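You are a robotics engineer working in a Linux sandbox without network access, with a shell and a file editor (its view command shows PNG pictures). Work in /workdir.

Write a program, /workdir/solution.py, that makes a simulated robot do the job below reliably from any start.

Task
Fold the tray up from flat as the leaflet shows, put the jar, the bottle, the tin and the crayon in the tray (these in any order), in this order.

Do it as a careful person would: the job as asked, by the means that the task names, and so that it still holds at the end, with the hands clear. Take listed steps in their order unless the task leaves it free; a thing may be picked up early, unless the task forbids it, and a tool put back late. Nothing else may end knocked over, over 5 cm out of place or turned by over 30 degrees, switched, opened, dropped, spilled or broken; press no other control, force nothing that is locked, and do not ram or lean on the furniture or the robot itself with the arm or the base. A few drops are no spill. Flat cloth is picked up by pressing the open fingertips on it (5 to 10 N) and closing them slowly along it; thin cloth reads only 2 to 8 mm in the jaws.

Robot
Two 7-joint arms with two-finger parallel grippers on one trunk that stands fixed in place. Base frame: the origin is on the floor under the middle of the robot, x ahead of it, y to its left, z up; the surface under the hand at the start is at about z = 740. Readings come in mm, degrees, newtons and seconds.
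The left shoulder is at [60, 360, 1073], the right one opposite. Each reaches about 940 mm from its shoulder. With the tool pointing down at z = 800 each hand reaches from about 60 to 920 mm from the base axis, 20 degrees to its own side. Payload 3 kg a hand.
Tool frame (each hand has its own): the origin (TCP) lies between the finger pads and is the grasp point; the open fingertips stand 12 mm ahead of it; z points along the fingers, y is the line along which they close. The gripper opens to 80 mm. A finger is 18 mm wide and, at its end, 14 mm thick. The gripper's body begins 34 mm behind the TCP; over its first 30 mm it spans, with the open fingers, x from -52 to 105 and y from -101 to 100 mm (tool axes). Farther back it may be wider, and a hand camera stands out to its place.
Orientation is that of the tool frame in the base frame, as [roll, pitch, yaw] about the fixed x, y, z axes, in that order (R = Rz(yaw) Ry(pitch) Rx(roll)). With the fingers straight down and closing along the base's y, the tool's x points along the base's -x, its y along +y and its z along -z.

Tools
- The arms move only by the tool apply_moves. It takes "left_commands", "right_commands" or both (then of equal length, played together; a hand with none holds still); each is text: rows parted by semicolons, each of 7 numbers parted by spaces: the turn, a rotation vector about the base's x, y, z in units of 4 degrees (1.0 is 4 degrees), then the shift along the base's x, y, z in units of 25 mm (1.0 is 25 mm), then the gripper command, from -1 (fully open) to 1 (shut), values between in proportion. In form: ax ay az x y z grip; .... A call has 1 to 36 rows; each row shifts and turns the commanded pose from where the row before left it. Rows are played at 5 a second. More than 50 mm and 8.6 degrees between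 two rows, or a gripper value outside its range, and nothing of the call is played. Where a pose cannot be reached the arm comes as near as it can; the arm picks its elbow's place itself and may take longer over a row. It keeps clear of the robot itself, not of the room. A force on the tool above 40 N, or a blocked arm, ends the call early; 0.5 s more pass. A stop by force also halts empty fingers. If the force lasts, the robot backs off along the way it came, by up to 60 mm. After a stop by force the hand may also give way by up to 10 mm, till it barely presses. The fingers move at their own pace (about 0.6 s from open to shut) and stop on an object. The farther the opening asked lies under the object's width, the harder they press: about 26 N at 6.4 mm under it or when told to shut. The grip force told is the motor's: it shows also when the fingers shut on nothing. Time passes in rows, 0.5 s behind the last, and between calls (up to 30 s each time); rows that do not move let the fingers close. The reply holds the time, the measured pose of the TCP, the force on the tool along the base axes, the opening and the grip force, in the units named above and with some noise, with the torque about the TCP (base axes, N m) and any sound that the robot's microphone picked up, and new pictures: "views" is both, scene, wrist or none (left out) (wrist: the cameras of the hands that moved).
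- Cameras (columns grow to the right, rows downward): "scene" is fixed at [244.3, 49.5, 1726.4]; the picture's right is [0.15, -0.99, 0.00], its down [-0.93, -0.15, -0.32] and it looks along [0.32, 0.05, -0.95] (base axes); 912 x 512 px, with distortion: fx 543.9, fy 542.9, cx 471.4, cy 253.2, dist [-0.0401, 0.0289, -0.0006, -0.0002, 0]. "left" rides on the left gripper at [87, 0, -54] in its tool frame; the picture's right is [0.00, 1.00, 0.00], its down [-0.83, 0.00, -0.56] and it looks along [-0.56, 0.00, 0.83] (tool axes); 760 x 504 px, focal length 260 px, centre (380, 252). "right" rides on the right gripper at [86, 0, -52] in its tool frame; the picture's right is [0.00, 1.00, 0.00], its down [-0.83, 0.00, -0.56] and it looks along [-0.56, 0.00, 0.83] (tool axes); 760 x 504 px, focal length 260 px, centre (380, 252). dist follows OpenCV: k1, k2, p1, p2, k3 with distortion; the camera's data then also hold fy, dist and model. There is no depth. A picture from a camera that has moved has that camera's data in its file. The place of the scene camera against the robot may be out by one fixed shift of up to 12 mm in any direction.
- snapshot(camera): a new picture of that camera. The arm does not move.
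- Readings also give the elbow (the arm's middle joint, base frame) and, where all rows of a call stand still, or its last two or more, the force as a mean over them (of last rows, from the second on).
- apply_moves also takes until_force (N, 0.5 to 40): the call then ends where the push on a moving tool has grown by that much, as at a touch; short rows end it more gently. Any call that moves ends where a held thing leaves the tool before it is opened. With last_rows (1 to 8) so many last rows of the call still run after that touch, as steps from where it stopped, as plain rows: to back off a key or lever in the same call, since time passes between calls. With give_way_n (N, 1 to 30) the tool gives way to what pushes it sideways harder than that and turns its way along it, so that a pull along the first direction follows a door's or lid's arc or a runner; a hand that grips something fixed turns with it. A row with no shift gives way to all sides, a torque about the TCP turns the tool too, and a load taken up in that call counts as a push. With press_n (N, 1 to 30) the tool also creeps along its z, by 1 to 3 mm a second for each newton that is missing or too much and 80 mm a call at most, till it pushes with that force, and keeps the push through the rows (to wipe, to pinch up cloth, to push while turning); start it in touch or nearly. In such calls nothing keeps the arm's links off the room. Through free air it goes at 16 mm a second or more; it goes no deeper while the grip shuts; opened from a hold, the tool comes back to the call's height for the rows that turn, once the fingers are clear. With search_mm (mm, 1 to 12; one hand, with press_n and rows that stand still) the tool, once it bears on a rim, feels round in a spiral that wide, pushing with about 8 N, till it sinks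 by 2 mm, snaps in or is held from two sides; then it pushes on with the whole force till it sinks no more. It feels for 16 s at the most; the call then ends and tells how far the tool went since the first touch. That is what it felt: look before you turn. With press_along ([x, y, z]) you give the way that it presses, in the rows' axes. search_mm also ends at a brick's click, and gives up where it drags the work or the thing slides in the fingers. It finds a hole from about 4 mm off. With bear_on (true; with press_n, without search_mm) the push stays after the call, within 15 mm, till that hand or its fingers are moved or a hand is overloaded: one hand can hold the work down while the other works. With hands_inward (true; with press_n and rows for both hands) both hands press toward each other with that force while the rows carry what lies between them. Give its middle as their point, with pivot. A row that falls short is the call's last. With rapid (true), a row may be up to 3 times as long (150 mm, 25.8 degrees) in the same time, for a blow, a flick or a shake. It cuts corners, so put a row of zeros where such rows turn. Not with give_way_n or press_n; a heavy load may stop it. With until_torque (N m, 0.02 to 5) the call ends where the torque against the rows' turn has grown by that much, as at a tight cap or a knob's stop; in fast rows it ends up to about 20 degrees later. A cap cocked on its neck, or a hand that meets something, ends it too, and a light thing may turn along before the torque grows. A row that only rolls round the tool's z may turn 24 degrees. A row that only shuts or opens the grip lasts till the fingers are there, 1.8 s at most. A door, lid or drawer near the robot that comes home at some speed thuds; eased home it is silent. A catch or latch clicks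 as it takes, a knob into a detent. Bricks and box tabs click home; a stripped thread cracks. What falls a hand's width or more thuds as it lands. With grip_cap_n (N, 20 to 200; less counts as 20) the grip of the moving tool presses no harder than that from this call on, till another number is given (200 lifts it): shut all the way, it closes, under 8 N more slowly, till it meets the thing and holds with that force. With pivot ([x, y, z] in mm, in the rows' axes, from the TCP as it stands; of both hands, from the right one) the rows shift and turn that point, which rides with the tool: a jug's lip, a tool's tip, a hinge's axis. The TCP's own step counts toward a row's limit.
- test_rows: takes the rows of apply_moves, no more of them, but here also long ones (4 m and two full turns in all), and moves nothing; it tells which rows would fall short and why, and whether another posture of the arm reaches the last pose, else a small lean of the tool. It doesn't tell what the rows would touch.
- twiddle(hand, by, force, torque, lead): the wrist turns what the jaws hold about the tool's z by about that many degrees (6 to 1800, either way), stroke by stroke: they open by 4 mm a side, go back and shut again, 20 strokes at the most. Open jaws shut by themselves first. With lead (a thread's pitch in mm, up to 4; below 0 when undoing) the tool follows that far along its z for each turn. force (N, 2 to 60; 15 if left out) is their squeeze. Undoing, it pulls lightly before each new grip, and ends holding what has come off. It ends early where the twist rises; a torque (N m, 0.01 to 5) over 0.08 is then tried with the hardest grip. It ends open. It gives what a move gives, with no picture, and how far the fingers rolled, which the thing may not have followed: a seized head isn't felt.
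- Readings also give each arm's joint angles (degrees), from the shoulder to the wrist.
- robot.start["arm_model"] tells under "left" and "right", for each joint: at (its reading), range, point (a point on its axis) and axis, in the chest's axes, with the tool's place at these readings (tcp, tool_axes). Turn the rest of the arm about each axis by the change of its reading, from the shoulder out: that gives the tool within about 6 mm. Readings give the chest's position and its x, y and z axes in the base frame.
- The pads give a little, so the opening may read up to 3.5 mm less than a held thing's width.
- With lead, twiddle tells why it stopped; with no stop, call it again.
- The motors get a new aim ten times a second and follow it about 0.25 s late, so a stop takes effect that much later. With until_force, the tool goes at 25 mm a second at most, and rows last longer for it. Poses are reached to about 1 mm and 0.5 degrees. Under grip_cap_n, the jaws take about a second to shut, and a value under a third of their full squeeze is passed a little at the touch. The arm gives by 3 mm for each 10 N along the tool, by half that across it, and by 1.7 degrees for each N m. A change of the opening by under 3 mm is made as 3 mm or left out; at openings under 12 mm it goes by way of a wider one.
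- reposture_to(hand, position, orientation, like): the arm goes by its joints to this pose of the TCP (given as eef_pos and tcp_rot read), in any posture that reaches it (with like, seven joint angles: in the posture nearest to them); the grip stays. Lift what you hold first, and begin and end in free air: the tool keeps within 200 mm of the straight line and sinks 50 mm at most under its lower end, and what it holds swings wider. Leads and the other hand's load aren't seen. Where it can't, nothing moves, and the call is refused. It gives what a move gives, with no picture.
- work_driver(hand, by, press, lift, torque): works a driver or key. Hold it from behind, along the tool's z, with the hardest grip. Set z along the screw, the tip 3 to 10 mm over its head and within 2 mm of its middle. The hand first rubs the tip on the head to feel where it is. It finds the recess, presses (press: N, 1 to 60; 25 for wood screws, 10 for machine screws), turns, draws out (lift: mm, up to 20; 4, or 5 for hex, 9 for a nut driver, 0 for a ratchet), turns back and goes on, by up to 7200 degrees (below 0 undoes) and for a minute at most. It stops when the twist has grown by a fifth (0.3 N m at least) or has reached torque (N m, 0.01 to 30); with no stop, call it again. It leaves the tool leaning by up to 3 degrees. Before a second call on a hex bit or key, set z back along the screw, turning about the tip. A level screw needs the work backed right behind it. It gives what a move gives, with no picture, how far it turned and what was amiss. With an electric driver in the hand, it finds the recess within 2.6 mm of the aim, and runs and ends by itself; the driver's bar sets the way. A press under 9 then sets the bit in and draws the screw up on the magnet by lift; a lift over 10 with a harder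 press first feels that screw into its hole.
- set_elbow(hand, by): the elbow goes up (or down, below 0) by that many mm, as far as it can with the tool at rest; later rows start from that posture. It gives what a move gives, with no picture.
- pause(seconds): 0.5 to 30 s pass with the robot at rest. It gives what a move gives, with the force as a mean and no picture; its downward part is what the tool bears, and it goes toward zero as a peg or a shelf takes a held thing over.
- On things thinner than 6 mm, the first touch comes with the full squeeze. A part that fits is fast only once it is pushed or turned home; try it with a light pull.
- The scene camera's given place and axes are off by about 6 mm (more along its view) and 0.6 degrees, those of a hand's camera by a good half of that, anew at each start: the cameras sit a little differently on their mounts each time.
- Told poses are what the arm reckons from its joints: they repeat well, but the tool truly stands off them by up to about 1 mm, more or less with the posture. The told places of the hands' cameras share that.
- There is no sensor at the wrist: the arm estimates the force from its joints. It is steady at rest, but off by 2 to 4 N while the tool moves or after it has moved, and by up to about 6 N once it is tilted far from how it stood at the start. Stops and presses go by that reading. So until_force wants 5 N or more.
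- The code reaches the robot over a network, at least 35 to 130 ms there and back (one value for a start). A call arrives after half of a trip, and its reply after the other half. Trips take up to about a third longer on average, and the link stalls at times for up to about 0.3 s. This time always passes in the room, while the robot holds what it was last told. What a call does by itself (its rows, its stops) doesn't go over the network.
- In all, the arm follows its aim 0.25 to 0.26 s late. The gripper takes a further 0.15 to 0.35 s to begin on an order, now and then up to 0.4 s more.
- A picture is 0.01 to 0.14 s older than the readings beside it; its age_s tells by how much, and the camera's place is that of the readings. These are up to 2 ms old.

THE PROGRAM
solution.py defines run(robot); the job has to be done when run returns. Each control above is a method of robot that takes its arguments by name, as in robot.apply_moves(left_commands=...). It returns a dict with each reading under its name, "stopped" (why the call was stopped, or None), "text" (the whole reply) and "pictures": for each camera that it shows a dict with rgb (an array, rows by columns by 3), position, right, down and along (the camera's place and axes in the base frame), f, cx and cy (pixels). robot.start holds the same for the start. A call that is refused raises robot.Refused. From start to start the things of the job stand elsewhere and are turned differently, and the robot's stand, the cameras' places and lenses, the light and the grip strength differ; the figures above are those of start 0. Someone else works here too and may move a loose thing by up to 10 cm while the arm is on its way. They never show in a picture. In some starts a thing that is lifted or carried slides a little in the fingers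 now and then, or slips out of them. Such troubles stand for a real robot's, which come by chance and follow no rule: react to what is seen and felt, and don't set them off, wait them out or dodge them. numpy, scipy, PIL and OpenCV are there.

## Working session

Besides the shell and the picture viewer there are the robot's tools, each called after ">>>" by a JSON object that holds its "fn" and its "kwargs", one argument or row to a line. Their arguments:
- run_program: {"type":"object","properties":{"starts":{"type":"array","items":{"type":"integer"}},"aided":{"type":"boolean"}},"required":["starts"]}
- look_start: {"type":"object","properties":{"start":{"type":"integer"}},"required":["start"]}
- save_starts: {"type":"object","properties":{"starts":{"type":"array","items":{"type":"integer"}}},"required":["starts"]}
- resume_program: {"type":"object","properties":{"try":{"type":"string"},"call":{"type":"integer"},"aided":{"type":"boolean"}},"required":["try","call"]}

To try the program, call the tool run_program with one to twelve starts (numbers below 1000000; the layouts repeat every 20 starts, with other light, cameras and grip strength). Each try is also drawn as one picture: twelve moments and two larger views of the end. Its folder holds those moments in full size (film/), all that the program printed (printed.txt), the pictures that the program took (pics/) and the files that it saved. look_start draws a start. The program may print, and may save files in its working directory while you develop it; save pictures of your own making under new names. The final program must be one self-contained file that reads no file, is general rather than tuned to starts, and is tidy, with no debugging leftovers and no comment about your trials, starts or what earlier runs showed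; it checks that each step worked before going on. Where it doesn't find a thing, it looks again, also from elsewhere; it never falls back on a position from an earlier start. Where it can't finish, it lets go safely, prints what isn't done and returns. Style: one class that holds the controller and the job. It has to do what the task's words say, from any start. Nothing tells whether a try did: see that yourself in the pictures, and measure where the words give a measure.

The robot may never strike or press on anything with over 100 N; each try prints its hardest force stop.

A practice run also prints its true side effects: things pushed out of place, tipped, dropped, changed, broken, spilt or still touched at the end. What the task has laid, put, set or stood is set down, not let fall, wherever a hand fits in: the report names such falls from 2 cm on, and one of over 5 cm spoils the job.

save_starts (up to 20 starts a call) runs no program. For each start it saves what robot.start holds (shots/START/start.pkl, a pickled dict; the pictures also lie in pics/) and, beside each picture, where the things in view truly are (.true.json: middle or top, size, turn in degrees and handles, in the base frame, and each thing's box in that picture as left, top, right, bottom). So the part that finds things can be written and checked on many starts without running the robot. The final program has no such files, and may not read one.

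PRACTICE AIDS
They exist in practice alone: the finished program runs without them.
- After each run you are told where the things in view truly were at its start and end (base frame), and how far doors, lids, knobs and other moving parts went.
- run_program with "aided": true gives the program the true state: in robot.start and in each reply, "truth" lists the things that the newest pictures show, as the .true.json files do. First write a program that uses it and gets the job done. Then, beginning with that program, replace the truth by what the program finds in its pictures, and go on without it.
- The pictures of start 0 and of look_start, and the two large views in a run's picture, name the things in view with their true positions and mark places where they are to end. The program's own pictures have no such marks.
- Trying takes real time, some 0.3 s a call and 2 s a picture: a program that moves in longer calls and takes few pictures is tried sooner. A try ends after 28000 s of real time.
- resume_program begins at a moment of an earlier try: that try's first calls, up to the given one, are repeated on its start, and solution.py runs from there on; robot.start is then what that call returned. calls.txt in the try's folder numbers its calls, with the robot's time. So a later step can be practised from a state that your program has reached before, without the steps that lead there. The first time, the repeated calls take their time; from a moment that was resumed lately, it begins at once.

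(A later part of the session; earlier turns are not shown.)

>>> {"fn": "run_program", "kwargs": {
  "starts": [24,28,29,31,34,39]
}}

```text
start 24: the program ran to its end; ended at 965 s after 542 calls; force stops 0; side effects: none; picture: runs/050_start24/film.png
truly, at the start (base frame, mm): tray middle [658.0, 41.0, 759.0], turned -90.0 degrees; jar middle [817.0, 283.0, 784.0], turned -125.0 degrees; tray inside top [662.0, 41.0, 761.0], turned -90.0 degrees; bottle middle [786.0, -271.0, 784.0], turned 117.0 degrees; tin middle [533.0, 359.0, 770.0], turned 179.0 degrees; crayon middle [551.0, -250.0, 767.0], turned 115.0 degrees; tray left inner wall middle [658.0, 243.0, 759.0], turned to 0.0 degrees (shut 90.0, open 0.0); tray left front ear middle [564.0, 176.0, 759.0], turned to 0.0 degrees (shut 90.0, open 0.0); tray right inner wall middle [658.0, -161.0, 759.0], turned to 0.0 degrees (shut 90.0, open 0.0); tray left wall top middle [658.0, 211.0, 759.0], turned to 0.0 degrees (shut 90.0, open 0.0); tray right front ear middle [564.0, -93.0, 759.0], turned to 0.0 degrees (shut 90.0, open 0.0); tray right wall top middle [658.0, -129.0, 759.0], turned to 0.0 degrees (shut 90.0, open 0.0); tray left outer wall middle [658.0, 179.0, 759.0], turned to 0.0 degrees (shut 90.0, open 0.0); tray right outer wall middle [658.0, -96.0, 759.0], turned to 0.0 degrees (shut 90.0, open 0.0); tray left back ear middle [752.0, 176.0, 759.0], turned to 0.0 degrees (shut 90.0, open 0.0); tray front wall middle [562.0, 41.0, 759.0], turned to 0.0 degrees (shut 90.0, open 0.0)
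truly, at the end (base frame, mm): tray middle [587.0, 41.0, 759.0], turned 90.0 degrees; jar middle [619.0, 81.0, 787.0], turned -126.0 degrees; tray inside top [583.0, 41.0, 761.0], turned 90.0 degrees; bottle middle [620.0, 0.0, 787.0], turned 117.0 degrees; tin middle [561.0, 77.0, 773.0], turned 178.0 degrees; crayon middle [568.0, -10.0, 770.0], turned -90.0 degrees; tray left wall top middle [587.0, -64.0, 817.0], turned to 90.8 degrees (shut 90.0, open 0.0); tray right wall top middle [588.0, 146.0, 818.0], turned to 89.0 degrees (shut 90.0, open 0.0); tray left outer wall middle [587.0, -68.0, 789.0], turned to 89.5 degrees (shut 90.0, open 0.0); tray right outer wall middle [588.0, 149.0, 789.0], turned to 89.5 degrees (shut 90.0, open 0.0); tray left inner wall middle [587.0, -61.0, 789.0], turned to 88.5 degrees (shut 90.0, open 0.0); tray right inner wall middle [588.0, 142.0, 789.0], turned to 90.3 degrees (shut 90.0, open 0.0); tray back wall middle [521.0, 41.0, 789.0], turned to 90.2 degrees (shut 90.0, open 0.0); tray front wall middle [654.0, 41.0, 789.0], turned to 89.6 degrees (shut 90.0, open 0.0); outlet elbow middle [565.0, -225.0, 573.0], turned -90.0 degrees
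truly, parts that move: tray left inner wall turns from 90 (shut) to 0 (open) degrees: 0 at the start, 0 to 107.5 on the way, 88.5 at the end; tray left front ear turns from 90 (shut) to 0 (open) degrees: 0 at the start, -21.8 to 149.4 on the way, 89.6 at the end; tray right inner wall turns from 90 (shut) to 0 (open) degrees: 0 at the start, 0 to 110.5 on the way, 90.3 at the end; tray left wall top turns from 90 (shut) to 0 (open) degrees: 0 at the start, 0 to 99.6 on the way, 90.8 at the end; tray right front ear turns from 90 (shut) to 0 (open) degrees: 0 at the start, -21.8 to 147.8 on the way, 89.6 at the end; tray right wall top turns from 90 (shut) to 0 (open) degrees: 0 at the start, 0 to 89.3 on the way, 89 at the end; tray left outer wall turns from 90 (shut) to 0 (open) degrees: 0 at the start, 0 to 90.4 on the way, 89.5 at the end; tray right outer wall turns from 90 (shut) to 0 (open) degrees: 0 at the start, 0 to 90.3 on the way, 89.5 at the end
While putting the jar in the tray: the hand met something on its way to the jar
The tray is folded and holds all four things.

start 28: the program ran to its end; ended at 979 s after 538 calls; force stops 0; side effects: none; picture: runs/050_start28/film.png
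truly, at the start (base frame, mm): tray middle [693.0, -69.0, 759.0], turned -93.0 degrees; jar middle [862.0, 153.0, 784.0], turned -31.0 degrees; tray inside top [697.0, -69.0, 761.0], turned -93.0 degrees; bottle middle [832.0, -359.0, 784.0], turned -79.0 degrees; tin middle [592.0, 158.0, 770.0], turned 131.0 degrees; crayon middle [563.0, -377.0, 767.0], turned -175.0 degrees; tray left inner wall middle [703.0, 132.0, 759.0], turned to 0.0 degrees (shut 90.0, open 0.0); tray left wall top middle [701.0, 101.0, 759.0], turned to 0.0 degrees (shut 90.0, open 0.0); tray left front ear middle [605.0, 70.0, 759.0], turned to 0.0 degrees (shut 90.0, open 0.0); tray right front ear middle [593.0, -199.0, 759.0], turned to 0.0 degrees (shut 90.0, open 0.0); tray left outer wall middle [700.0, 68.0, 759.0], turned to 0.0 degrees (shut 90.0, open 0.0); tray right inner wall middle [684.0, -271.0, 759.0], turned to 0.0 degrees (shut 90.0, open 0.0); tray right wall top middle [685.0, -239.0, 759.0], turned to 0.0 degrees (shut 90.0, open 0.0); tray right outer wall middle [687.0, -207.0, 759.0], turned to 0.0 degrees (shut 90.0, open 0.0); tray left back ear middle [794.0, 61.0, 759.0], turned to 0.0 degrees (shut 90.0, open 0.0); tray front wall middle [598.0, -65.0, 759.0], turned to 0.0 degrees (shut 90.0, open 0.0)
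truly, at the end (base frame, mm): tray middle [625.0, -64.0, 759.0], turned 87.0 degrees; jar middle [659.0, -25.0, 787.0], turned -6.0 degrees; tray inside top [621.0, -63.0, 761.0], turned 87.0 degrees; bottle middle [655.0, -107.0, 787.0], turned -82.0 degrees; tin middle [599.0, -25.0, 773.0], turned 155.0 degrees; crayon middle [605.0, -118.0, 770.0], turned -93.0 degrees; tray right wall top middle [630.0, 42.0, 818.0], turned to 87.3 degrees (shut 90.0, open 0.0); tray left wall top middle [620.0, -169.0, 818.0], turned to 90.1 degrees (shut 90.0, open 0.0); tray right outer wall middle [630.0, 45.0, 789.0], turned to 89.5 degrees (shut 90.0, open 0.0); tray left outer wall middle [620.0, -172.0, 789.0], turned to 89.5 degrees (shut 90.0, open 0.0); tray right inner wall middle [630.0, 38.0, 789.0], turned to 92.0 degrees (shut 90.0, open 0.0); tray back wall middle [558.0, -60.0, 789.0], turned to 89.9 degrees (shut 90.0, open 0.0); tray front wall middle [691.0, -67.0, 789.0], turned to 89.8 degrees (shut 90.0, open 0.0)
truly, parts that move: tray left inner wall turns from 90 (shut) to 0 (open) degrees: 0 at the start, 0 to 108.7 on the way, 89.2 at the end; tray left wall top turns from 90 (shut) to 0 (open) degrees: 0 at the start, 0 to 99.8 on the way, 90.1 at the end; tray left front ear turns from 90 (shut) to 0 (open) degrees: 0 at the start, -22.6 to 152.8 on the way, 89.6 at the end; tray right front ear turns from 90 (shut) to 0 (open) degrees: 0 at the start, -22.6 to 149.9 on the way, 89.6 at the end; tray left outer wall turns from 90 (shut) to 0 (open) degrees: 0 at the start, -0.1 to 90.4 on the way, 89.5 at the end; tray right inner wall turns from 90 (shut) to 0 (open) degrees: 0 at the start, 0 to 115.9 on the way, 92 at the end; tray right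 wall top turns from 90 (shut) to 0 (open) degrees: 0 at the start, 0 to 89.3 on the way, 87.3 at the end; tray right outer wall turns from 90 (shut) to 0 (open) degrees: 0 at the start, 0 to 90.3 on the way, 89.5 at the end
The tray is folded and holds all four things.

start 29: the program ran to its end; ended at 898 s after 532 calls; force stops 0; side effects: none; picture: runs/050_start29/film.png
truly, at the start (base frame, mm): tray middle [702.0, 162.0, 759.0], turned -89.0 degrees; jar middle [783.0, 499.0, 784.0], turned -2.0 degrees; tray inside top [706.0, 162.0, 761.0], turned -89.0 degrees; bottle middle [862.0, -167.0, 784.0], turned 102.0 degrees; tin middle [582.0, 453.0, 770.0], turned 39.0 degrees; crayon middle [637.0, -177.0, 767.0], turned 82.0 degrees; tray left front ear middle [605.0, 294.0, 759.0], turned to 0.0 degrees (shut 90.0, open 0.0); tray right front ear middle [611.0, 25.0, 759.0], turned to 0.0 degrees (shut 90.0, open 0.0); tray front wall middle [607.0, 160.0, 759.0], turned to 0.0 degrees (shut 90.0, open 0.0); tray left wall top middle [699.0, 332.0, 759.0], turned to 0.0 degrees (shut 90.0, open 0.0); tray left inner wall middle [698.0, 363.0, 759.0], turned to 0.0 degrees (shut 90.0, open 0.0); tray left outer wall middle [700.0, 299.0, 759.0], turned to 0.0 degrees (shut 90.0, open 0.0); tray right inner wall middle [707.0, -40.0, 759.0], turned to 0.0 degrees (shut 90.0, open 0.0); tray right wall top middle [706.0, -8.0, 759.0], turned to 0.0 degrees (shut 90.0, open 0.0); tray right outer wall middle [705.0, 24.0, 759.0], turned to 0.0 degrees (shut 90.0, open 0.0); touch-up tray board middle [727.0, 162.0, 749.0], turned -89.0 degrees
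truly, at the end (base frame, mm): tray middle [634.0, 160.0, 759.0], turned 91.0 degrees; jar middle [664.0, 202.0, 787.0], turned -16.0 degrees; tray inside top [630.0, 160.0, 761.0], turned 91.0 degrees; bottle middle [665.0, 122.0, 787.0], turned 75.0 degrees; tin middle [606.0, 195.0, 773.0], turned 13.0 degrees; crayon middle [617.0, 107.0, 770.0], turned 91.0 degrees; tray left wall top middle [637.0, 55.0, 818.0], turned to 89.7 degrees (shut 90.0, open 0.0); tray right wall top middle [632.0, 265.0, 818.0], turned to 88.6 degrees (shut 90.0, open 0.0); tray left outer wall middle [637.0, 52.0, 789.0], turned to 89.5 degrees (shut 90.0, open 0.0); tray right outer wall middle [632.0, 269.0, 789.0], turned to 89.5 degrees (shut 90.0, open 0.0); tray left inner wall middle [637.0, 59.0, 789.0], turned to 89.6 degrees (shut 90.0, open 0.0); tray right inner wall middle [632.0, 262.0, 789.0], turned to 90.7 degrees (shut 90.0, open 0.0); tray back wall middle [568.0, 159.0, 789.0], turned to 90.2 degrees (shut 90.0, open 0.0); tray front wall middle [701.0, 162.0, 789.0], turned to 89.6 degrees (shut 90.0, open 0.0)
truly, parts that move: tray left front ear turns from 90 (shut) to 0 (open) degrees: 0 at the start, -21.3 to 149.8 on the way, 89.6 at the end; tray right front ear turns from 90 (shut) to 0 (open) degrees: 0 at the start, -21.3 to 147.9 on the way, 89.6 at the end; tray front wall turns from 90 (shut) to 0 (open) degrees: 0 at the start, 0 to 143.9 on the way, 89.6 at the end; tray left wall top turns from 90 (shut) to 0 (open) degrees: 0 at the start, 0 to 99.9 on the way, 89.7 at the end; tray left inner wall turns from 90 (shut) to 0 (open) degrees: 0 at the start, 0 to 108.6 on the way, 89.6 at the end; tray left outer wall turns from 90 (shut) to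 0 (open) degrees: 0 at the start, 0 to 90.4 on the way, 89.5 at the end; tray right inner wall turns from 90 (shut) to 0 (open) degrees: 0 at the start, 0 to 114.1 on the way, 90.7 at the end; tray right wall top turns from 90 (shut) to 0 (open) degrees: 0 at the start, 0 to 91 on the way, 88.6 at the end
The tray is folded and holds all four things.

start 31: the program ran to its end; ended at 1033 s after 569 calls; force stops 0; side effects: none; picture: runs/050_start31/film.png
truly, at the start (base frame, mm): tray middle [597.0, -21.0, 759.0], turned -89.0 degrees; jar middle [596.0, 328.0, 784.0], turned 7.0 degrees; tray inside top [601.0, -21.0, 761.0], turned -89.0 degrees; bottle middle [744.0, -327.0, 784.0], turned 63.0 degrees; tin middle [481.0, 267.0, 770.0], turned 131.0 degrees; crayon middle [505.0, -306.0, 767.0], turned -137.0 degrees; tray left inner wall middle [593.0, 181.0, 759.0], turned to -0.0 degrees (shut 90.0, open 0.0); tray left wall top middle [594.0, 149.0, 759.0], turned to -0.0 degrees (shut 90.0, open 0.0); tray left outer wall middle [595.0, 117.0, 759.0], turned to 0.0 degrees (shut 90.0, open 0.0); tray right inner wall middle [601.0, -223.0, 759.0], turned to -0.0 degrees (shut 90.0, open 0.0); tray right wall top middle [600.0, -191.0, 759.0], turned to -0.0 degrees (shut 90.0, open 0.0); tray left front ear middle [500.0, 112.0, 759.0], turned to 0.0 degrees (shut 90.0, open 0.0); tray right outer wall middle [600.0, -158.0, 759.0], turned to 0.0 degrees (shut 90.0, open 0.0); tray left back ear middle [689.0, 115.0, 759.0], turned to 0.0 degrees (shut 90.0, open 0.0); tray right front ear middle [505.0, -157.0, 759.0], turned to 0.0 degrees (shut 90.0, open 0.0); tray right back ear middle [694.0, -154.0, 759.0],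 turned to 0.0 degrees (shut 90.0, open 0.0)
truly, at the end (base frame, mm): tray middle [528.0, -22.0, 759.0], turned 91.0 degrees; jar middle [561.0, 19.0, 787.0], turned 9.0 degrees; tray inside top [524.0, -22.0, 761.0], turned 91.0 degrees; bottle middle [561.0, -63.0, 787.0], turned 64.0 degrees; tin middle [500.0, 15.0, 773.0], turned 167.0 degrees; crayon middle [510.0, -76.0, 770.0], turned -89.0 degrees; tray right wall top middle [526.0, 84.0, 818.0], turned to 88.0 degrees (shut 90.0, open 0.0); tray left wall top middle [530.0, -127.0, 818.0], turned to 88.8 degrees (shut 90.0, open 0.0); tray right outer wall middle [526.0, 87.0, 789.0], turned to 89.5 degrees (shut 90.0, open 0.0); tray left outer wall middle [530.0, -130.0, 789.0], turned to 89.5 degrees (shut 90.0, open 0.0); tray right inner wall middle [526.0, 80.0, 789.0], turned to 91.3 degrees (shut 90.0, open 0.0); tray left inner wall middle [530.0, -123.0, 789.0], turned to 90.5 degrees (shut 90.0, open 0.0); tray back wall middle [462.0, -23.0, 789.0], turned to 90.6 degrees (shut 90.0, open 0.0); tray front wall middle [595.0, -20.0, 789.0], turned to 89.4 degrees (shut 90.0, open 0.0)
truly, parts that move: tray left inner wall turns from 90 (shut) to 0 (open) degrees: -0 at the start, -0 to 111.5 on the way, 90.5 at the end; tray left wall top turns from 90 (shut) to 0 (open) degrees: -0 at the start, -0 to 99.7 on the way, 88.8 at the end; tray left outer wall turns from 90 (shut) to 0 (open) degrees: 0 at the start, -0.1 to 90.4 on the way, 89.5 at the end; tray right inner wall turns from 90 (shut) to 0 (open) degrees: -0 at the start, -0 to 110.9 on the way, 91.3 at the end; tray right wall top turns from 90 (shut) to 0 (open) degrees: -0 at the start, -0 to 89.6 on the way, 88 at the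 end; tray left front ear turns from 90 (shut) to 0 (open) degrees: 0 at the start, -24.3 to 154.6 on the way, 89.6 at the end; tray right outer wall turns from 90 (shut) to 0 (open) degrees: 0 at the start, 0 to 90.2 on the way, 89.5 at the end; tray left back ear turns from 90 (shut) to 0 (open) degrees: 0 at the start, -24 to 143.8 on the way, 89.6 at the end
While putting the tin in the tray: the tin is not in the fingers
The tray is folded and holds all four things.

start 34: the program ran to its end; ended at 886 s after 479 calls; force stops 0; side effects: none; picture: runs/050_start34/film.png
truly, at the start (base frame, mm): tray middle [653.0, -52.0, 759.0], turned -91.0 degrees; jar middle [821.0, 249.0, 784.0], turned -32.0 degrees; tray inside top [657.0, -52.0, 761.0], turned -91.0 degrees; bottle middle [808.0, -308.0, 784.0], turned -88.0 degrees; tin middle [632.0, 240.0, 770.0], turned 180.0 degrees; crayon middle [543.0, -302.0, 767.0], turned -99.0 degrees; tray right inner wall middle [650.0, -254.0, 759.0], turned to 0.0 degrees (shut 90.0, open 0.0); tray right wall top middle [651.0, -222.0, 759.0], turned to 0.0 degrees (shut 90.0, open 0.0); tray left front ear middle [560.0, 84.0, 759.0], turned to 0.0 degrees (shut 90.0, open 0.0); tray right front ear middle [557.0, -185.0, 759.0], turned to 0.0 degrees (shut 90.0, open 0.0); tray right outer wall middle [651.0, -189.0, 759.0], turned to 0.0 degrees (shut 90.0, open 0.0); tray left inner wall middle [655.0, 150.0, 759.0], turned to 0.0 degrees (shut 90.0, open 0.0); tray left wall top middle [655.0, 118.0, 759.0], turned to 0.0 degrees (shut 90.0, open 0.0); tray right back ear middle [745.0, -188.0, 759.0], turned to 0.0 degrees (shut 90.0, open 0.0); tray left outer wall middle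 [655.0, 85.0, 759.0], turned to 0.0 degrees (shut 90.0, open 0.0); tray front wall middle [557.0, -51.0, 759.0], turned to 0.0 degrees (shut 90.0, open 0.0)
truly, at the end (base frame, mm): tray middle [582.0, -50.0, 759.0], turned 89.0 degrees; jar middle [614.0, -10.0, 787.0], turned -18.0 degrees; tray inside top [578.0, -50.0, 761.0], turned 89.0 degrees; bottle middle [614.0, -91.0, 787.0], turned -89.0 degrees; tin middle [557.0, -12.0, 773.0], turned -167.0 degrees; crayon middle [562.0, -100.0, 770.0], turned -91.0 degrees; tray right wall top middle [583.0, 55.0, 818.0], turned to 89.3 degrees (shut 90.0, open 0.0); tray left wall top middle [580.0, -155.0, 818.0], turned to 90.2 degrees (shut 90.0, open 0.0); tray left outer wall middle [580.0, -159.0, 789.0], turned to 89.5 degrees (shut 90.0, open 0.0); tray right inner wall middle [583.0, 51.0, 789.0], turned to 90.0 degrees (shut 90.0, open 0.0); tray left inner wall middle [580.0, -151.0, 789.0], turned to 89.1 degrees (shut 90.0, open 0.0); tray back wall middle [515.0, -49.0, 789.0], turned to 90.5 degrees (shut 90.0, open 0.0); tray front wall middle [648.0, -51.0, 789.0], turned to 89.5 degrees (shut 90.0, open 0.0)
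truly, parts that move: tray right inner wall turns from 90 (shut) to 0 (open) degrees: 0 at the start, 0 to 113 on the way, 90 at the end; tray right wall top turns from 90 (shut) to 0 (open) degrees: 0 at the start, 0 to 91.8 on the way, 89.3 at the end; tray left front ear turns from 90 (shut) to 0 (open) degrees: 0 at the start, -22.1 to 149.1 on the way, 89.6 at the end; tray right front ear turns from 90 (shut) to 0 (open) degrees: 0 at the start, -22.7 to 148.2 on the way, 89.6 at the end; tray right outer wall turns from 90 (shut) to 0 (open) degrees: 0 at the start, 0 to 90.1 on the way, 89.5 at the end; tray left inner wall turns from 90 (shut) to 0 (open) degrees: 0 at the start, -0.1 to 111.1 on the way, 89.1 at the end; tray left wall top turns from 90 (shut) to 0 (open) degrees: 0 at the start, 0 to 99.8 on the way, 90.2 at the end; tray right back ear turns from 90 (shut) to 0 (open) degrees: 0 at the start, -24.1 to 148.1 on the way, 89.6 at the end
The tray is folded and holds all four things.

start 39: the program ran to its end; ended at 581 s after 326 calls; force stops 2, the hardest at 46 N; side effects: none; picture: runs/050_start39/film.png
truly, at the start (base frame, mm): tray middle [696.0, 38.0, 759.0], turned -92.0 degrees; jar middle [850.0, 352.0, 784.0], turned -8.0 degrees; tray inside top [700.0, 38.0, 761.0], turned -92.0 degrees; bottle middle [804.0, -294.0, 784.0], turned 49.0 degrees; tin middle [655.0, 358.0, 770.0], turned 157.0 degrees; crayon middle [555.0, -282.0, 767.0], turned -153.0 degrees; tray left inner wall middle [702.0, 239.0, 759.0], turned to 0.0 degrees (shut 90.0, open 0.0); tray left wall top middle [701.0, 208.0, 759.0], turned to 0.0 degrees (shut 90.0, open 0.0); tray left front ear middle [606.0, 175.0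, 759.0], turned to 0.0 degrees (shut 90.0, open 0.0); tray left outer wall middle [700.0, 175.0, 759.0], turned to 0.0 degrees (shut 90.0, open 0.0); tray right front ear middle [598.0, -94.0, 759.0], turned to 0.0 degrees (shut 90.0, open 0.0); tray left back ear middle [795.0, 170.0, 759.0], turned to 0.0 degrees (shut 90.0, open 0.0); tray front wall middle [601.0, 41.0, 759.0], turned to 0.0 degrees (shut 90.0, open 0.0); tray right inner wall middle [690.0, -164.0, 759.0], turned to 0.0 degrees (shut 90.0, open 0.0); tray right wall top middle [691.0, -132.0, 759.0], turned to 0.0 degrees (shut 90.0, open 0.0); tray right outer wall middle [692.0, -100.0, 759.0], turned to 0.0 degrees (shut 90.0, open 0.0)
truly, at the end (base frame, mm): tray middle [583.0, 28.0, 759.0], turned 88.0 degrees; jar middle [850.0, 352.0, 784.0], turned -8.0 degrees; tray inside top [579.0, 29.0, 761.0], turned 88.0 degrees; bottle middle [804.0, -294.0, 784.0], turned 49.0 degrees; tin middle [724.0, 350.0, 770.0], turned 155.0 degrees; crayon middle [436.0, -271.0, 749.0], turned 178.0 degrees; tray right inner wall middle [590.0, 177.0, 839.0], turned to 1.5 degrees (shut 90.0, open 0.0); tray left inner wall middle [575.0, -173.0, 760.0], turned to -0.0 degrees (shut 90.0, open 0.0); tray right wall top middle [589.0, 175.0, 807.0], turned to 34.3 degrees (shut 90.0, open 0.0); tray left wall top middle [576.0, -141.0, 760.0], turned to 0.0 degrees (shut 90.0, open 0.0); tray left back ear middle [539.0, -78.0, 790.0], turned to 83.4 degrees (shut 90.0, open 0.0); tray left outer wall middle [578.0, -109.0, 760.0], turned to 0.1 degrees (shut 90.0, open 0.0); tray right outer wall middle [589.0, 156.0, 782.0], turned to 49.7 degrees (shut 90.0, open 0.0); tray left front ear middle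 [618.0, -79.0, 790.0], turned to 88.4 degrees (shut 90.0, open 0.0); tray right back ear middle [548.0, 136.0, 790.0], turned to 87.2 degrees (shut 90.0, open 0.0); tray right front ear middle [627.0, 133.0, 790.0], turned to 87.3 degrees (shut 90.0, open 0.0)
truly, parts that move: tray left inner wall turns from 90 (shut) to 0 (open) degrees: 0 at the start, 0 to 0 on the way, -0 at the end; tray left wall top turns from 90 (shut) to 0 (open) degrees: 0 at the start, 0 to 0 on the way, 0 at the end; tray left front ear turns from 90 (shut) to 0 (open) degrees: 0 at the start, -21.4 to 150.6 on the way, 88.4 at the end; tray left outer wall turns from 90 (shut) to 0 (open) degrees: 0 at the start, 0 to 0.1 on the way, 0.1 at the end; tray right front ear turns from 90 (shut) to 0 (open) degrees: 0 at the start, -20.9 to 148.7 on the way, 87.3 at the end; tray left back ear turns from 90 (shut) to 0 (open) degrees: 0 at the start, -20.6 to 143.1 on the way, 83.4 at the end; tray front wall turns from 90 (shut) to 0 (open) degrees: 0 at the start, 0 to 144 on the way, 84.3 at the end; tray right inner wall turns from 90 (shut) to 0 (open) degrees: 0 at the start, 0 to 14.2 on the way, 1.5 at the end
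While closing the left end: stopped in row 12 (left hand): the force on the tool passed its limit at 46 N (the readings are from after the stop); the commanded pose is now the measured one
While closing the left end: stopped in row 16 (left hand): the force on the tool passed its limit at 40 N (the readings are from after the stop); the commanded pose is now the measured one
Stopped, as closing the left end did not succeed. Not done: folding the tray, putting the crayon in the tray, putting the tin in the tray, putting the bottle in the tray, putting the jar in the tray.
```

```bash
cd /workdir && ls && wc -l job.py && ls runs | tail -20
```

```text
__pycache__
ctl.py
dev.py
devjob.py
drv.py
exp.py
job.py
job_v1.py
lv.py
mont.py
pics
runs
shots
sight.py
solution.py
start0
t1.py
t10.py
t11.py
t12.py
t13.py
t14.py
t15.py
t2.py
t3.py
t4.py
t5.py
t6.py
t7.py
t8.py
t9.py
tmp
vis.py
1084 job.py
041_start9
042_start2
043_start9
044_start8
045_start2
046_start8
047_start8
048_start1
048_start10
048_start18
048_start3
048_start5
048_start6
049_start5
050_start24
050_start28
050_start29
050_start31
050_start34
050_start39
```

```bash
cd /workdir && sed -n 1,400p job.py
```

```text
"""Fold the roll-end tray from its flat blank, then put the four things into it.

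Places on the work are given as (v, u, z) in a Frame: v away from the robot, u to the left, z up
from the board's top. A hand is +1 (left) or -1 (right), which also mirrors its moves.
"""
import re
from collections import namedtuple
from functools import partial
from itertools import product
from operator import itemgetter

import cv2
import numpy as np
from scipy.ndimage import map_coordinates
from scipy.optimize import least_squares, minimize
from scipy.spatial.transform import Rotation

Frame = namedtuple('Frame', 'x y yaw')
Pose = namedtuple('Pose', 'p yaw lean width')  # yaw 0: camera toward the robot; lean: wrist toward +x, +y
View = namedtuple('View', 'hand rgb position axes f centre')
Shape = namedtuple('Shape', 'width length hold stands colour parts spot')
Lie = namedtuple('Lie', 'x y z heading tilt')  # a thing's middle and the way of its axis
Grasp = namedtuple('Grasp', 'hand pose slant span height load')  # height: TCP over the thing's foot

LEFT, RIGHT = 1, -1
HANDS = {LEFT: 'left', RIGHT: 'right'}
OPEN = 80
TIP = 12.6  # fingertips ahead of the TCP
TABLE, TOP = 740., 758.  # heights of the table and of the board on it
BOARD_V, BOARD_U = 170, 350  # half sizes of the board
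TABLE_V, TABLE_U = (-425, 180), 400  # the table about the board's middle, as far back as the leaflet
CARD, RIM = 3., 61.5  # thickness of the card, height of the tray
TURN_V, PACK_V = -140, -95  # where the tray's middle is on the board for folding and for packing
DOWN = Rotation.from_matrix(np.diag([-1., 1., -1.]))


def polar(angle):
    return np.array([np.cos(np.radians(angle)), np.sin(np.radians(angle))])


def about(axis, angle):
    return Rotation.from_euler(axis, angle, degrees=True)


def tipped(lean):
    return Rotation.from_rotvec([-lean[1], lean[0], 0], degrees=True)


def attitude(yaw, lean):
    return tipped(lean) * about('z', yaw) * DOWN


def lean_of(up):
    return np.degrees(up[:2]) / np.sinc(np.arccos(np.clip(up[2], -1, 1)) / np.pi)


def to_base(frame, p):
    return about('z', frame.yaw).apply(p) + [frame.x, frame.y, TOP]


def to_frame(frame, p):
    return about('z', -frame.yaw).apply(np.asarray(p) - [frame.x, frame.y, TOP])


def placed(frame, p, yaw, width, lean=(0, 0), tip=(0, 0, TIP)):
    """The pose that brings the tool's point `tip` to p; yaw and lean are taken in the frame."""
    yaw, lean = yaw + frame.yaw, about('z', frame.yaw).apply([*lean, 0])[:2]
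    return Pose(to_base(frame, p) - attitude(yaw, lean).apply(tip), yaw, lean, width)


def box_gap(points, low, high):
    """How far the points lie outside a box; below zero inside it."""
    return np.maximum(low - points, points - high).max(1)


def axes_of(lie):
    return Rotation.from_euler('yz', [lie.tilt, lie.heading], degrees=True)


def edges(z, *lines):
    return np.array([[(*a, z), (*b, z)] for a, b in lines], float)


def opposite(lines):
    return lines * [-1, -1, 1]


def drum(radius, low, high):
    return np.array([(*radius * polar(a), z) for a in range(0, 360, 20) for z in (low, high)])


def bar(low, high):
    return np.array([(x, y, z) for x in (-9., 9.) for y in (-9., 9.) for z in (low, high)])


def ramp(value, start, end):
    return np.clip((value - start) / (end - start), 0, 1)


# Outlines, each edge with the card (or the board) on its left, and the colour mixes that show them.
SLOTS = edges(CARD, ((46, 100), (26, 100)), ((-26, 100), (-46, 100)))
FLAP = edges(CARD, ((64, 176), (61.5, 228)), ((59, 230), (52, 230)), ((18, 230), (-18, 230)),
             ((-52, 230), (-59, 230)), ((-61.5, 228), (-64, 176)))
FLAT_WALL = edges(CARD, ((72, -168), (107, -168)), ((125.5, -104), (125.5, 104)), ((107, 168), (72, 168)))
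ROLL = edges(RIM - 1.5, ((64, 110.5), (-64, 110.5)))
WALL_TOP = edges(RIM, ((65.7, -96), (65.7, 96)))
ENDS = {'flat': np.vstack([FLAP, SLOTS, SLOTS]), 'rolled': np.zeros((0, 2, 3)), 'shut': ROLL}  # a flap may curl up
BLANK = np.vstack([FLAP, FLAT_WALL, opposite(FLAP), opposite(FLAT_WALL)])
BOARD = edges(0, ((-BOARD_V, 340), (-BOARD_V, -340)), ((-160, -BOARD_U), (160, -BOARD_U)),
              ((160, BOARD_U), (-160, BOARD_U)))
PALE, BROWN = np.array([-0.55, 0, 1]), np.array([1, -1.25, 0])
BOARD_COLOUR = np.array([1, 0.74, 0.51])

# A thing's parts lie along its z. Each weighs the colours (blue, yellow, amber, dark, grey, wood) that it covers.
# hold: height of the fingertips over its foot; spot: its place (v, u) in the tray and the hand's yaw there.
BLUE, YELLOW, AMBER = range(3)
THINGS = {
    'crayon': Shape(18, 70, 7, 0, BLUE, [(bar(-35, -25), (2, -1, -1, 0.3, -0.3, -0.6)),
                                      (bar(25, 35), (2, -1, -1, 0.3, -0.3, -0.6)),
                                      (bar(-25, 25), (0, -1, -1, -0.3, 0.4, -0.3))], (-20, -52, 90)),
    'tin': Shape(50, 24, 9, 1, YELLOW, [(drum(20.5, 12, 12), (0, 2, -0.5, 0, -0.2, 0)),
                                     (drum(25, 12, 12), (0, 0.2, -0.5, 0, 0.3, -0.2))], (-28, 36, 0)),
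    'bottle': Shape(33, 52, 16, 1.1, AMBER, [(drum(16.5, -26, 9), (-1, 0, 2, -0.2, 0, -0.25)),
                                        (drum(10, 26, 26), (-1, -1, -1, 0, 1, -1))], (30, -42, 0)),
    'jar': Shape(45, 52, 22, 1.25, BLUE, [(drum(22.5, -26, 26), (1.5, -1, -1, 1, 0.3, -0.3)),
                                    (drum(22.5, 10, 26), (0, -1, -1, 0, -0.8, -1))], (30, 40, 0)),
}

# Points on the underside of the gripper's body and camera, in the tool's axes.
BODY = np.array([(x, y, -34.) for x in range(-30, 31, 15) for y in range(-100, 101, 10)]
                + [(x, y, -40.) for x in (-52, 45, 60, 75, 90, 105) for y in range(-24, 25, 12)])


class Job:
    def __init__(self, robot):
        self.robot = robot
        self.reply = robot.start
        self.pose = {}
        for h in HANDS:
            self.take_pose(h, self.read(h, 'opening'))
        self.mount = {h: np.zeros(6) for h in HANDS}
        self.gain = {}
        self.board = self.tray = Frame(680, 0, 0)
        self.near = LEFT
        self.clicks = 0
        self.ends = dict.fromkeys(HANDS, 'flat')
        self.lies = {}
        self.packed = set()

    # ---------------------------------------------------------------- the arms

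    def read(self, h, what):
        return np.array(self.reply[f'{HANDS[h]}_{what}'], float)

    @staticmethod
    def pose_of(h, p, turn, width):
        """The Pose for a rotation, with the yaw inside the range of that hand's wrist."""
        lean = lean_of(-turn.as_matrix()[:, 2])
        yaw = (tipped(lean).inv() * turn * DOWN.inv()).as_rotvec(degrees=True)[2]
        return Pose(p, (yaw + 180 + 65 * h) % 360 - 180 - 65 * h, lean, width)

    def take_pose(self, h, width):
        turn = Rotation.from_euler('xyz', self.read(h, 'tcp_rot'), degrees=True)
        self.pose[h] = self.pose_of(h, self.read(h, 'eef_pos'), turn, width)

    def rows(self, h, path):
        rows = []
        for b in path:
            a, self.pose[h] = self.pose[h], b
            turn = (attitude(b.yaw, b.lean) * attitude(a.yaw, a.lean).inv()).as_rotvec(degrees=True)
            numbers = *turn / 4, *(b.p - a.p) / 25, np.clip(1 - b.width / 40, -1, 1)
            rows.append(' '.join(f'{n:.4f}' for n in numbers))
        return '; '.join(rows)

    def play(self, paths, **options):
        """Play a list of poses for each hand. Tells whether a touch ended it; any other stop raises."""
        count = max(map(len, paths.values()))
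        paths = {h: path + path[-1:] * (count - len(path)) for h, path in paths.items()}
        for i in range(0, count, 36):
            before = dict(self.pose)
            commands = {f'{HANDS[h]}_commands': self.rows(h, path[i:i + 36]) for h, path in paths.items()}
            try:
                self.reply = self.robot.apply_moves(**commands, **options)
            except self.robot.Refused as refusal:
                self.pose = before
                raise RuntimeError(f'a move was refused: {refusal}') from refusal
            self.clicks += str(self.reply.get('heard')).count('click')
            stop = self.reply['stopped']
            if stop or any(np.linalg.norm(self.pose[h].p - self.read(h, 'eef_pos')) > 18 for h in paths):
                for h in paths:
                    self.take_pose(h, self.pose[h].width)
                slip = re.search(r'row (\d+).*left the tool', stop or '')
                if slip and all(before[h].width for h in paths):  # open fingers have merely lost touch with the card
                    onward = i + int(slip[1]) - 1
                    return self.play({h: self.path(h, path[onward:], 35) for h, path in paths.items()}, **options)
                if stop and not slip and 'until_force' in options:
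                    return True
                raise RuntimeError(stop or 'an arm fell short')
        return False

    def path(self, h, goals, step):
        a, path = self.pose[h], []
        for b in goals:
            turn = np.hypot(b.yaw - a.yaw, np.linalg.norm(b.lean - a.lean))
            count = int(np.ceil(max(np.linalg.norm(b.p - a.p) / step, turn / 7.5, 1)))
            path += [Pose(*(x + (y - x) * k / count for x, y in zip(a, b))) for k in range(1, count + 1)]
            a = b
        return path

    def move(self, h, *goals, step=35, **options):
        return self.play({h: self.path(h, goals, step)}, **options)

    def beside(self, h, way):
        return self.pose[h]._replace(p=self.pose[h].p + way)

    def shift(self, h, way, **options):
        return self.move(h, self.beside(h, way), **options)

    def grip(self, h, width):
        self.play({h: [self.pose[h]._replace(width=width)]})
        return float(self.read(h, 'opening'))

    def dwell(self, h, seconds):
        self.play({h: [self.pose[h]] * round(5 * seconds)})

    def touch_down(self, h, depth):
        """Sink by `depth` at most, till the hand or its load meets something. Returns the depth left over."""
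        end, zero = self.beside(h, [0, 0, -depth]), self.read(h, 'wrist_force')[2]
        for _ in range(4):
            if not self.move(h, end, step=5, until_force=8) or self.read(h, 'wrist_force')[2] > zero + 4:
                break
        return self.pose[h].p[2] - end.p[2]

    def bear_down(self, h, force, side=(0, 0)):
        zero = self.read(h, 'wrist_force')
        self.shift(h, [0, 0, -16], step=2, until_force=8)
        self.press(h, zero, force, side)

    def press(self, h, zero, force, side=(0, 0)):
        """Press down with a force over `zero`. The arm bends outward under the load, so that is taken out too."""
        outward = polar(self.from_shoulder(h, self.pose[h].p)[1])
        for _ in range(6):
            miss = [*side, force] - (self.read(h, 'wrist_force') - zero)
            if np.linalg.norm(miss) < 2.5:
                return
            way = np.clip(-0.4 * miss, -6, 6)
            way[:2] = np.clip(way[:2], -1.5, 1.5) + 0.28 * way[2] * outward
            self.shift(h, way, step=3)
        if miss[2] > force / 2:
            raise RuntimeError('the hand found nothing to bear on')

    def from_shoulder(self, h, p):
        """Level distance and bearing of a point from that arm's shoulder."""
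        x, y = np.subtract(p[:2], self.robot.start['arm_model'][HANDS[h]]['point'][0][:2])
        return np.hypot(x, y), np.degrees(np.arctan2(y, x))

    def in_reach(self, h, pose):
        distance, bearing = self.from_shoulder(h, pose.p + tipped(pose.lean).apply([0, 0, 210]))
        return 300 < distance < 775 and -190 < h * (pose.yaw - bearing) < 80

    def posture(self, h, pose, swing):
        """Joint angles for a pose, with the elbow swung `swing` mm outward, away from the other arm."""
        arm = self.robot.start['arm_model'][HANDS[h]]
        goal, turn = pose.p - self.reply['chest position'], attitude(pose.yaw, pose.lean)
        _, bearing = self.from_shoulder(h, pose.p)
        outward = h * np.r_[polar(bearing + 90), 0]

        def misses(angles):
            axes, origin, joints = np.eye(3), np.zeros(3), []
            for angle, at, point, axis in zip(angles, arm['at'], arm['point'], arm['axis']):
                joints.append(axes @ point + origin)
                joint = Rotation.from_rotvec(np.multiply(axis, angle - at), degrees=True).as_matrix()
                origin, axes = origin + axes @ (point - joint @ point), axes @ joint
            tool = Rotation.from_matrix(axes @ np.transpose(arm['tool_axes']))
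            return np.r_[axes @ arm['tcp'] + origin - goal, (tool * turn.inv()).as_rotvec() * 300,
                         ((joints[3] - joints[0]) @ outward - swing) / 20]

        low, high = np.array(arm['range'], float).T
        low[1] = 0
        seed = np.clip([-h * bearing - 45, 35, 60, 120, -45, 45, h * (pose.yaw - bearing) + 25], low + 6, high - 6)
        return least_squares(misses, seed, bounds=(low + 4, high - 4), xtol=1e-4, ftol=1e-4, max_nfev=40).x

    def rise(self, h):
        if self.pose[h].p[2] < TOP + 130:
            self.shift(h, [0, 0, TOP + 135 - self.pose[h].p[2]])

    def hover(self, h, pose, swing=100):
        """Go through free air to the pose, or to a safe height over it."""
        self.rise(h)
        if abs(pose.width - self.pose[h].width) > 1:
            self.grip(h, pose.width)
        pose = pose._replace(p=np.maximum(pose.p, [-np.inf, -np.inf, TOP + 135]))
        if max(np.abs(np.subtract(a, b)).max() for a, b in zip(pose, self.pose[h])) < 12:
            self.move(h, pose)
            return
        try:
            self.reply = self.robot.reposture_to(
                hand=HANDS[h], position=pose.p.tolist(), like=self.posture(h, pose, swing).tolist(),
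                orientation=attitude(pose.yaw, pose.lean).as_euler('xyz', degrees=True).tolist())
        except self.robot.Refused:
            self.move(h, pose)
            return
        self.pose[h] = pose
        if self.reply['stopped']:
            self.take_pose(h, pose.width)
            raise RuntimeError(self.reply['stopped'])

    def rest_pose(self, h):
        return placed(self.board, (-175, 350 * h, 240), 0, OPEN)

    def stand_by(self, *hands):
        for h in hands:
            self.rise(h)
        for h in hands:
            self.hover(h, self.rest_pose(h), 60)

    def let_go(self):
        """Set down what is held and draw the hands up, whatever state a step has left them in."""
        for h in HANDS:
            for _ in range(3):
                try:
                    self.dwell(h, 1)
                    if self.pose[h].width < self.read(h, 'opening') - 2:
                        self.touch_down(h, self.pose[h].p[2] - TABLE - TIP - 3)
                    self.grip(h, min(self.read(h, 'opening') + 10, OPEN))
                    self.rise(h)
                    break
                except RuntimeError as trouble:
                    print(f'The {HANDS[h]} hand is held up: {trouble}')

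    # ---------------------------------------------------------------- pictures

    def picture(self, h):
        self.dwell(h, 0.4)
        shot = self.robot.snapshot(camera=HANDS[h])['pictures'][HANDS[h]]
        return self.view_of(h, shot)

    @staticmethod
    def view_of(h, shot):
        return View(h, np.float32(shot['rgb']), np.array(shot['position']),
                    np.array([shot['right'], shot['down'], shot['along']]), shot['f'],
                    np.array([shot['cx'], shot['cy']]))

    def look_down(self, h, p, height=170):
        """A picture from straight over the point p."""
        self.hover(h, placed(Frame(*p[:2], self.board.yaw), (-45, 0, height), -180 * h, OPEN, (-30, 0)))
        return self.picture(h)

    def look_at(self, h, p, side):
        """A picture of the point p from the shoulder's side of it, and `side` mm to the left."""
        distance, bearing = self.from_shoulder(h, p)
        back = np.clip(distance - 55, 340, 720) - distance
        self.rise(h)
        self.move(h, placed(Frame(*p[:2], bearing), (back, side, 140), 0, OPEN))
        return self.picture(h)

    def camera(self, view):
        """The camera's place and axes, set right by the measured error of its mount."""
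        mount = self.mount[view.hand]
        return view.position + mount[:3] @ view.axes, cv2.Rodrigues(np.radians(mount[3:]))[0].T @ view.axes

    def project(self, view, points):
        position, axes = self.camera(view)
        seen = (points - position) @ axes.T
        return view.centre + view.f * seen[..., :2] / np.maximum(seen[..., 2:], 1)

    def ground(self, view, pixel, z):
        position, axes = self.camera(view)
        ray = np.r_[(pixel - view.centre) / view.f, 1] @ axes
        return position + ray * (z - position[2]) / min(ray[2], -1e-3)

    @staticmethod
    def in_sight(view, pixels):
        """Which pixels lie in the picture and clear of the open fingers and the gripper's body."""
        side, low = np.moveaxis(pixels - view.centre, -1, 0)
        finger = (low > 70) & (abs(side) > 78) & (abs(side) < 102 + low)
        return (abs(side) < view.centre[0] - 4) & (low > 4 - view.centre[1]) & (low < 185) & ~finger

    @staticmethod
    def sample(image, pixels):
        return map_coordinates(image, np.moveaxis(pixels[..., ::-1] - 0.5, -1, 0), order=1, mode='nearest')

    # ---------------------------------------------------------------- finding the card and the board

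    @staticmethod
    def stations(outline):
        """Points along an outline, and for each a second point 1 mm farther along its edge."""
        pairs = []
        for a, b in outline:
            length = np.linalg.norm(b - a)
            pairs += [(p, p + (b - a) / length) for p in np.linspace(a, b, int(length / 6) + 2)]
        return np.moveaxis(pairs, 1, 0)

    def across(self, view, frame, stations):
        """The stations' pixels and the outline's outward normals there."""
        a, b = (self.project(view, to_base(frame, p)) for p in stations)
        normal = (b - a)[:, ::-1] * [-1, 1]
        return a, normal / np.maximum(np.linalg.norm(normal, axis=1, keepdims=True), 1e-6)

    def search_outline(self, views, outline, mix, guess, reach, turn):
```

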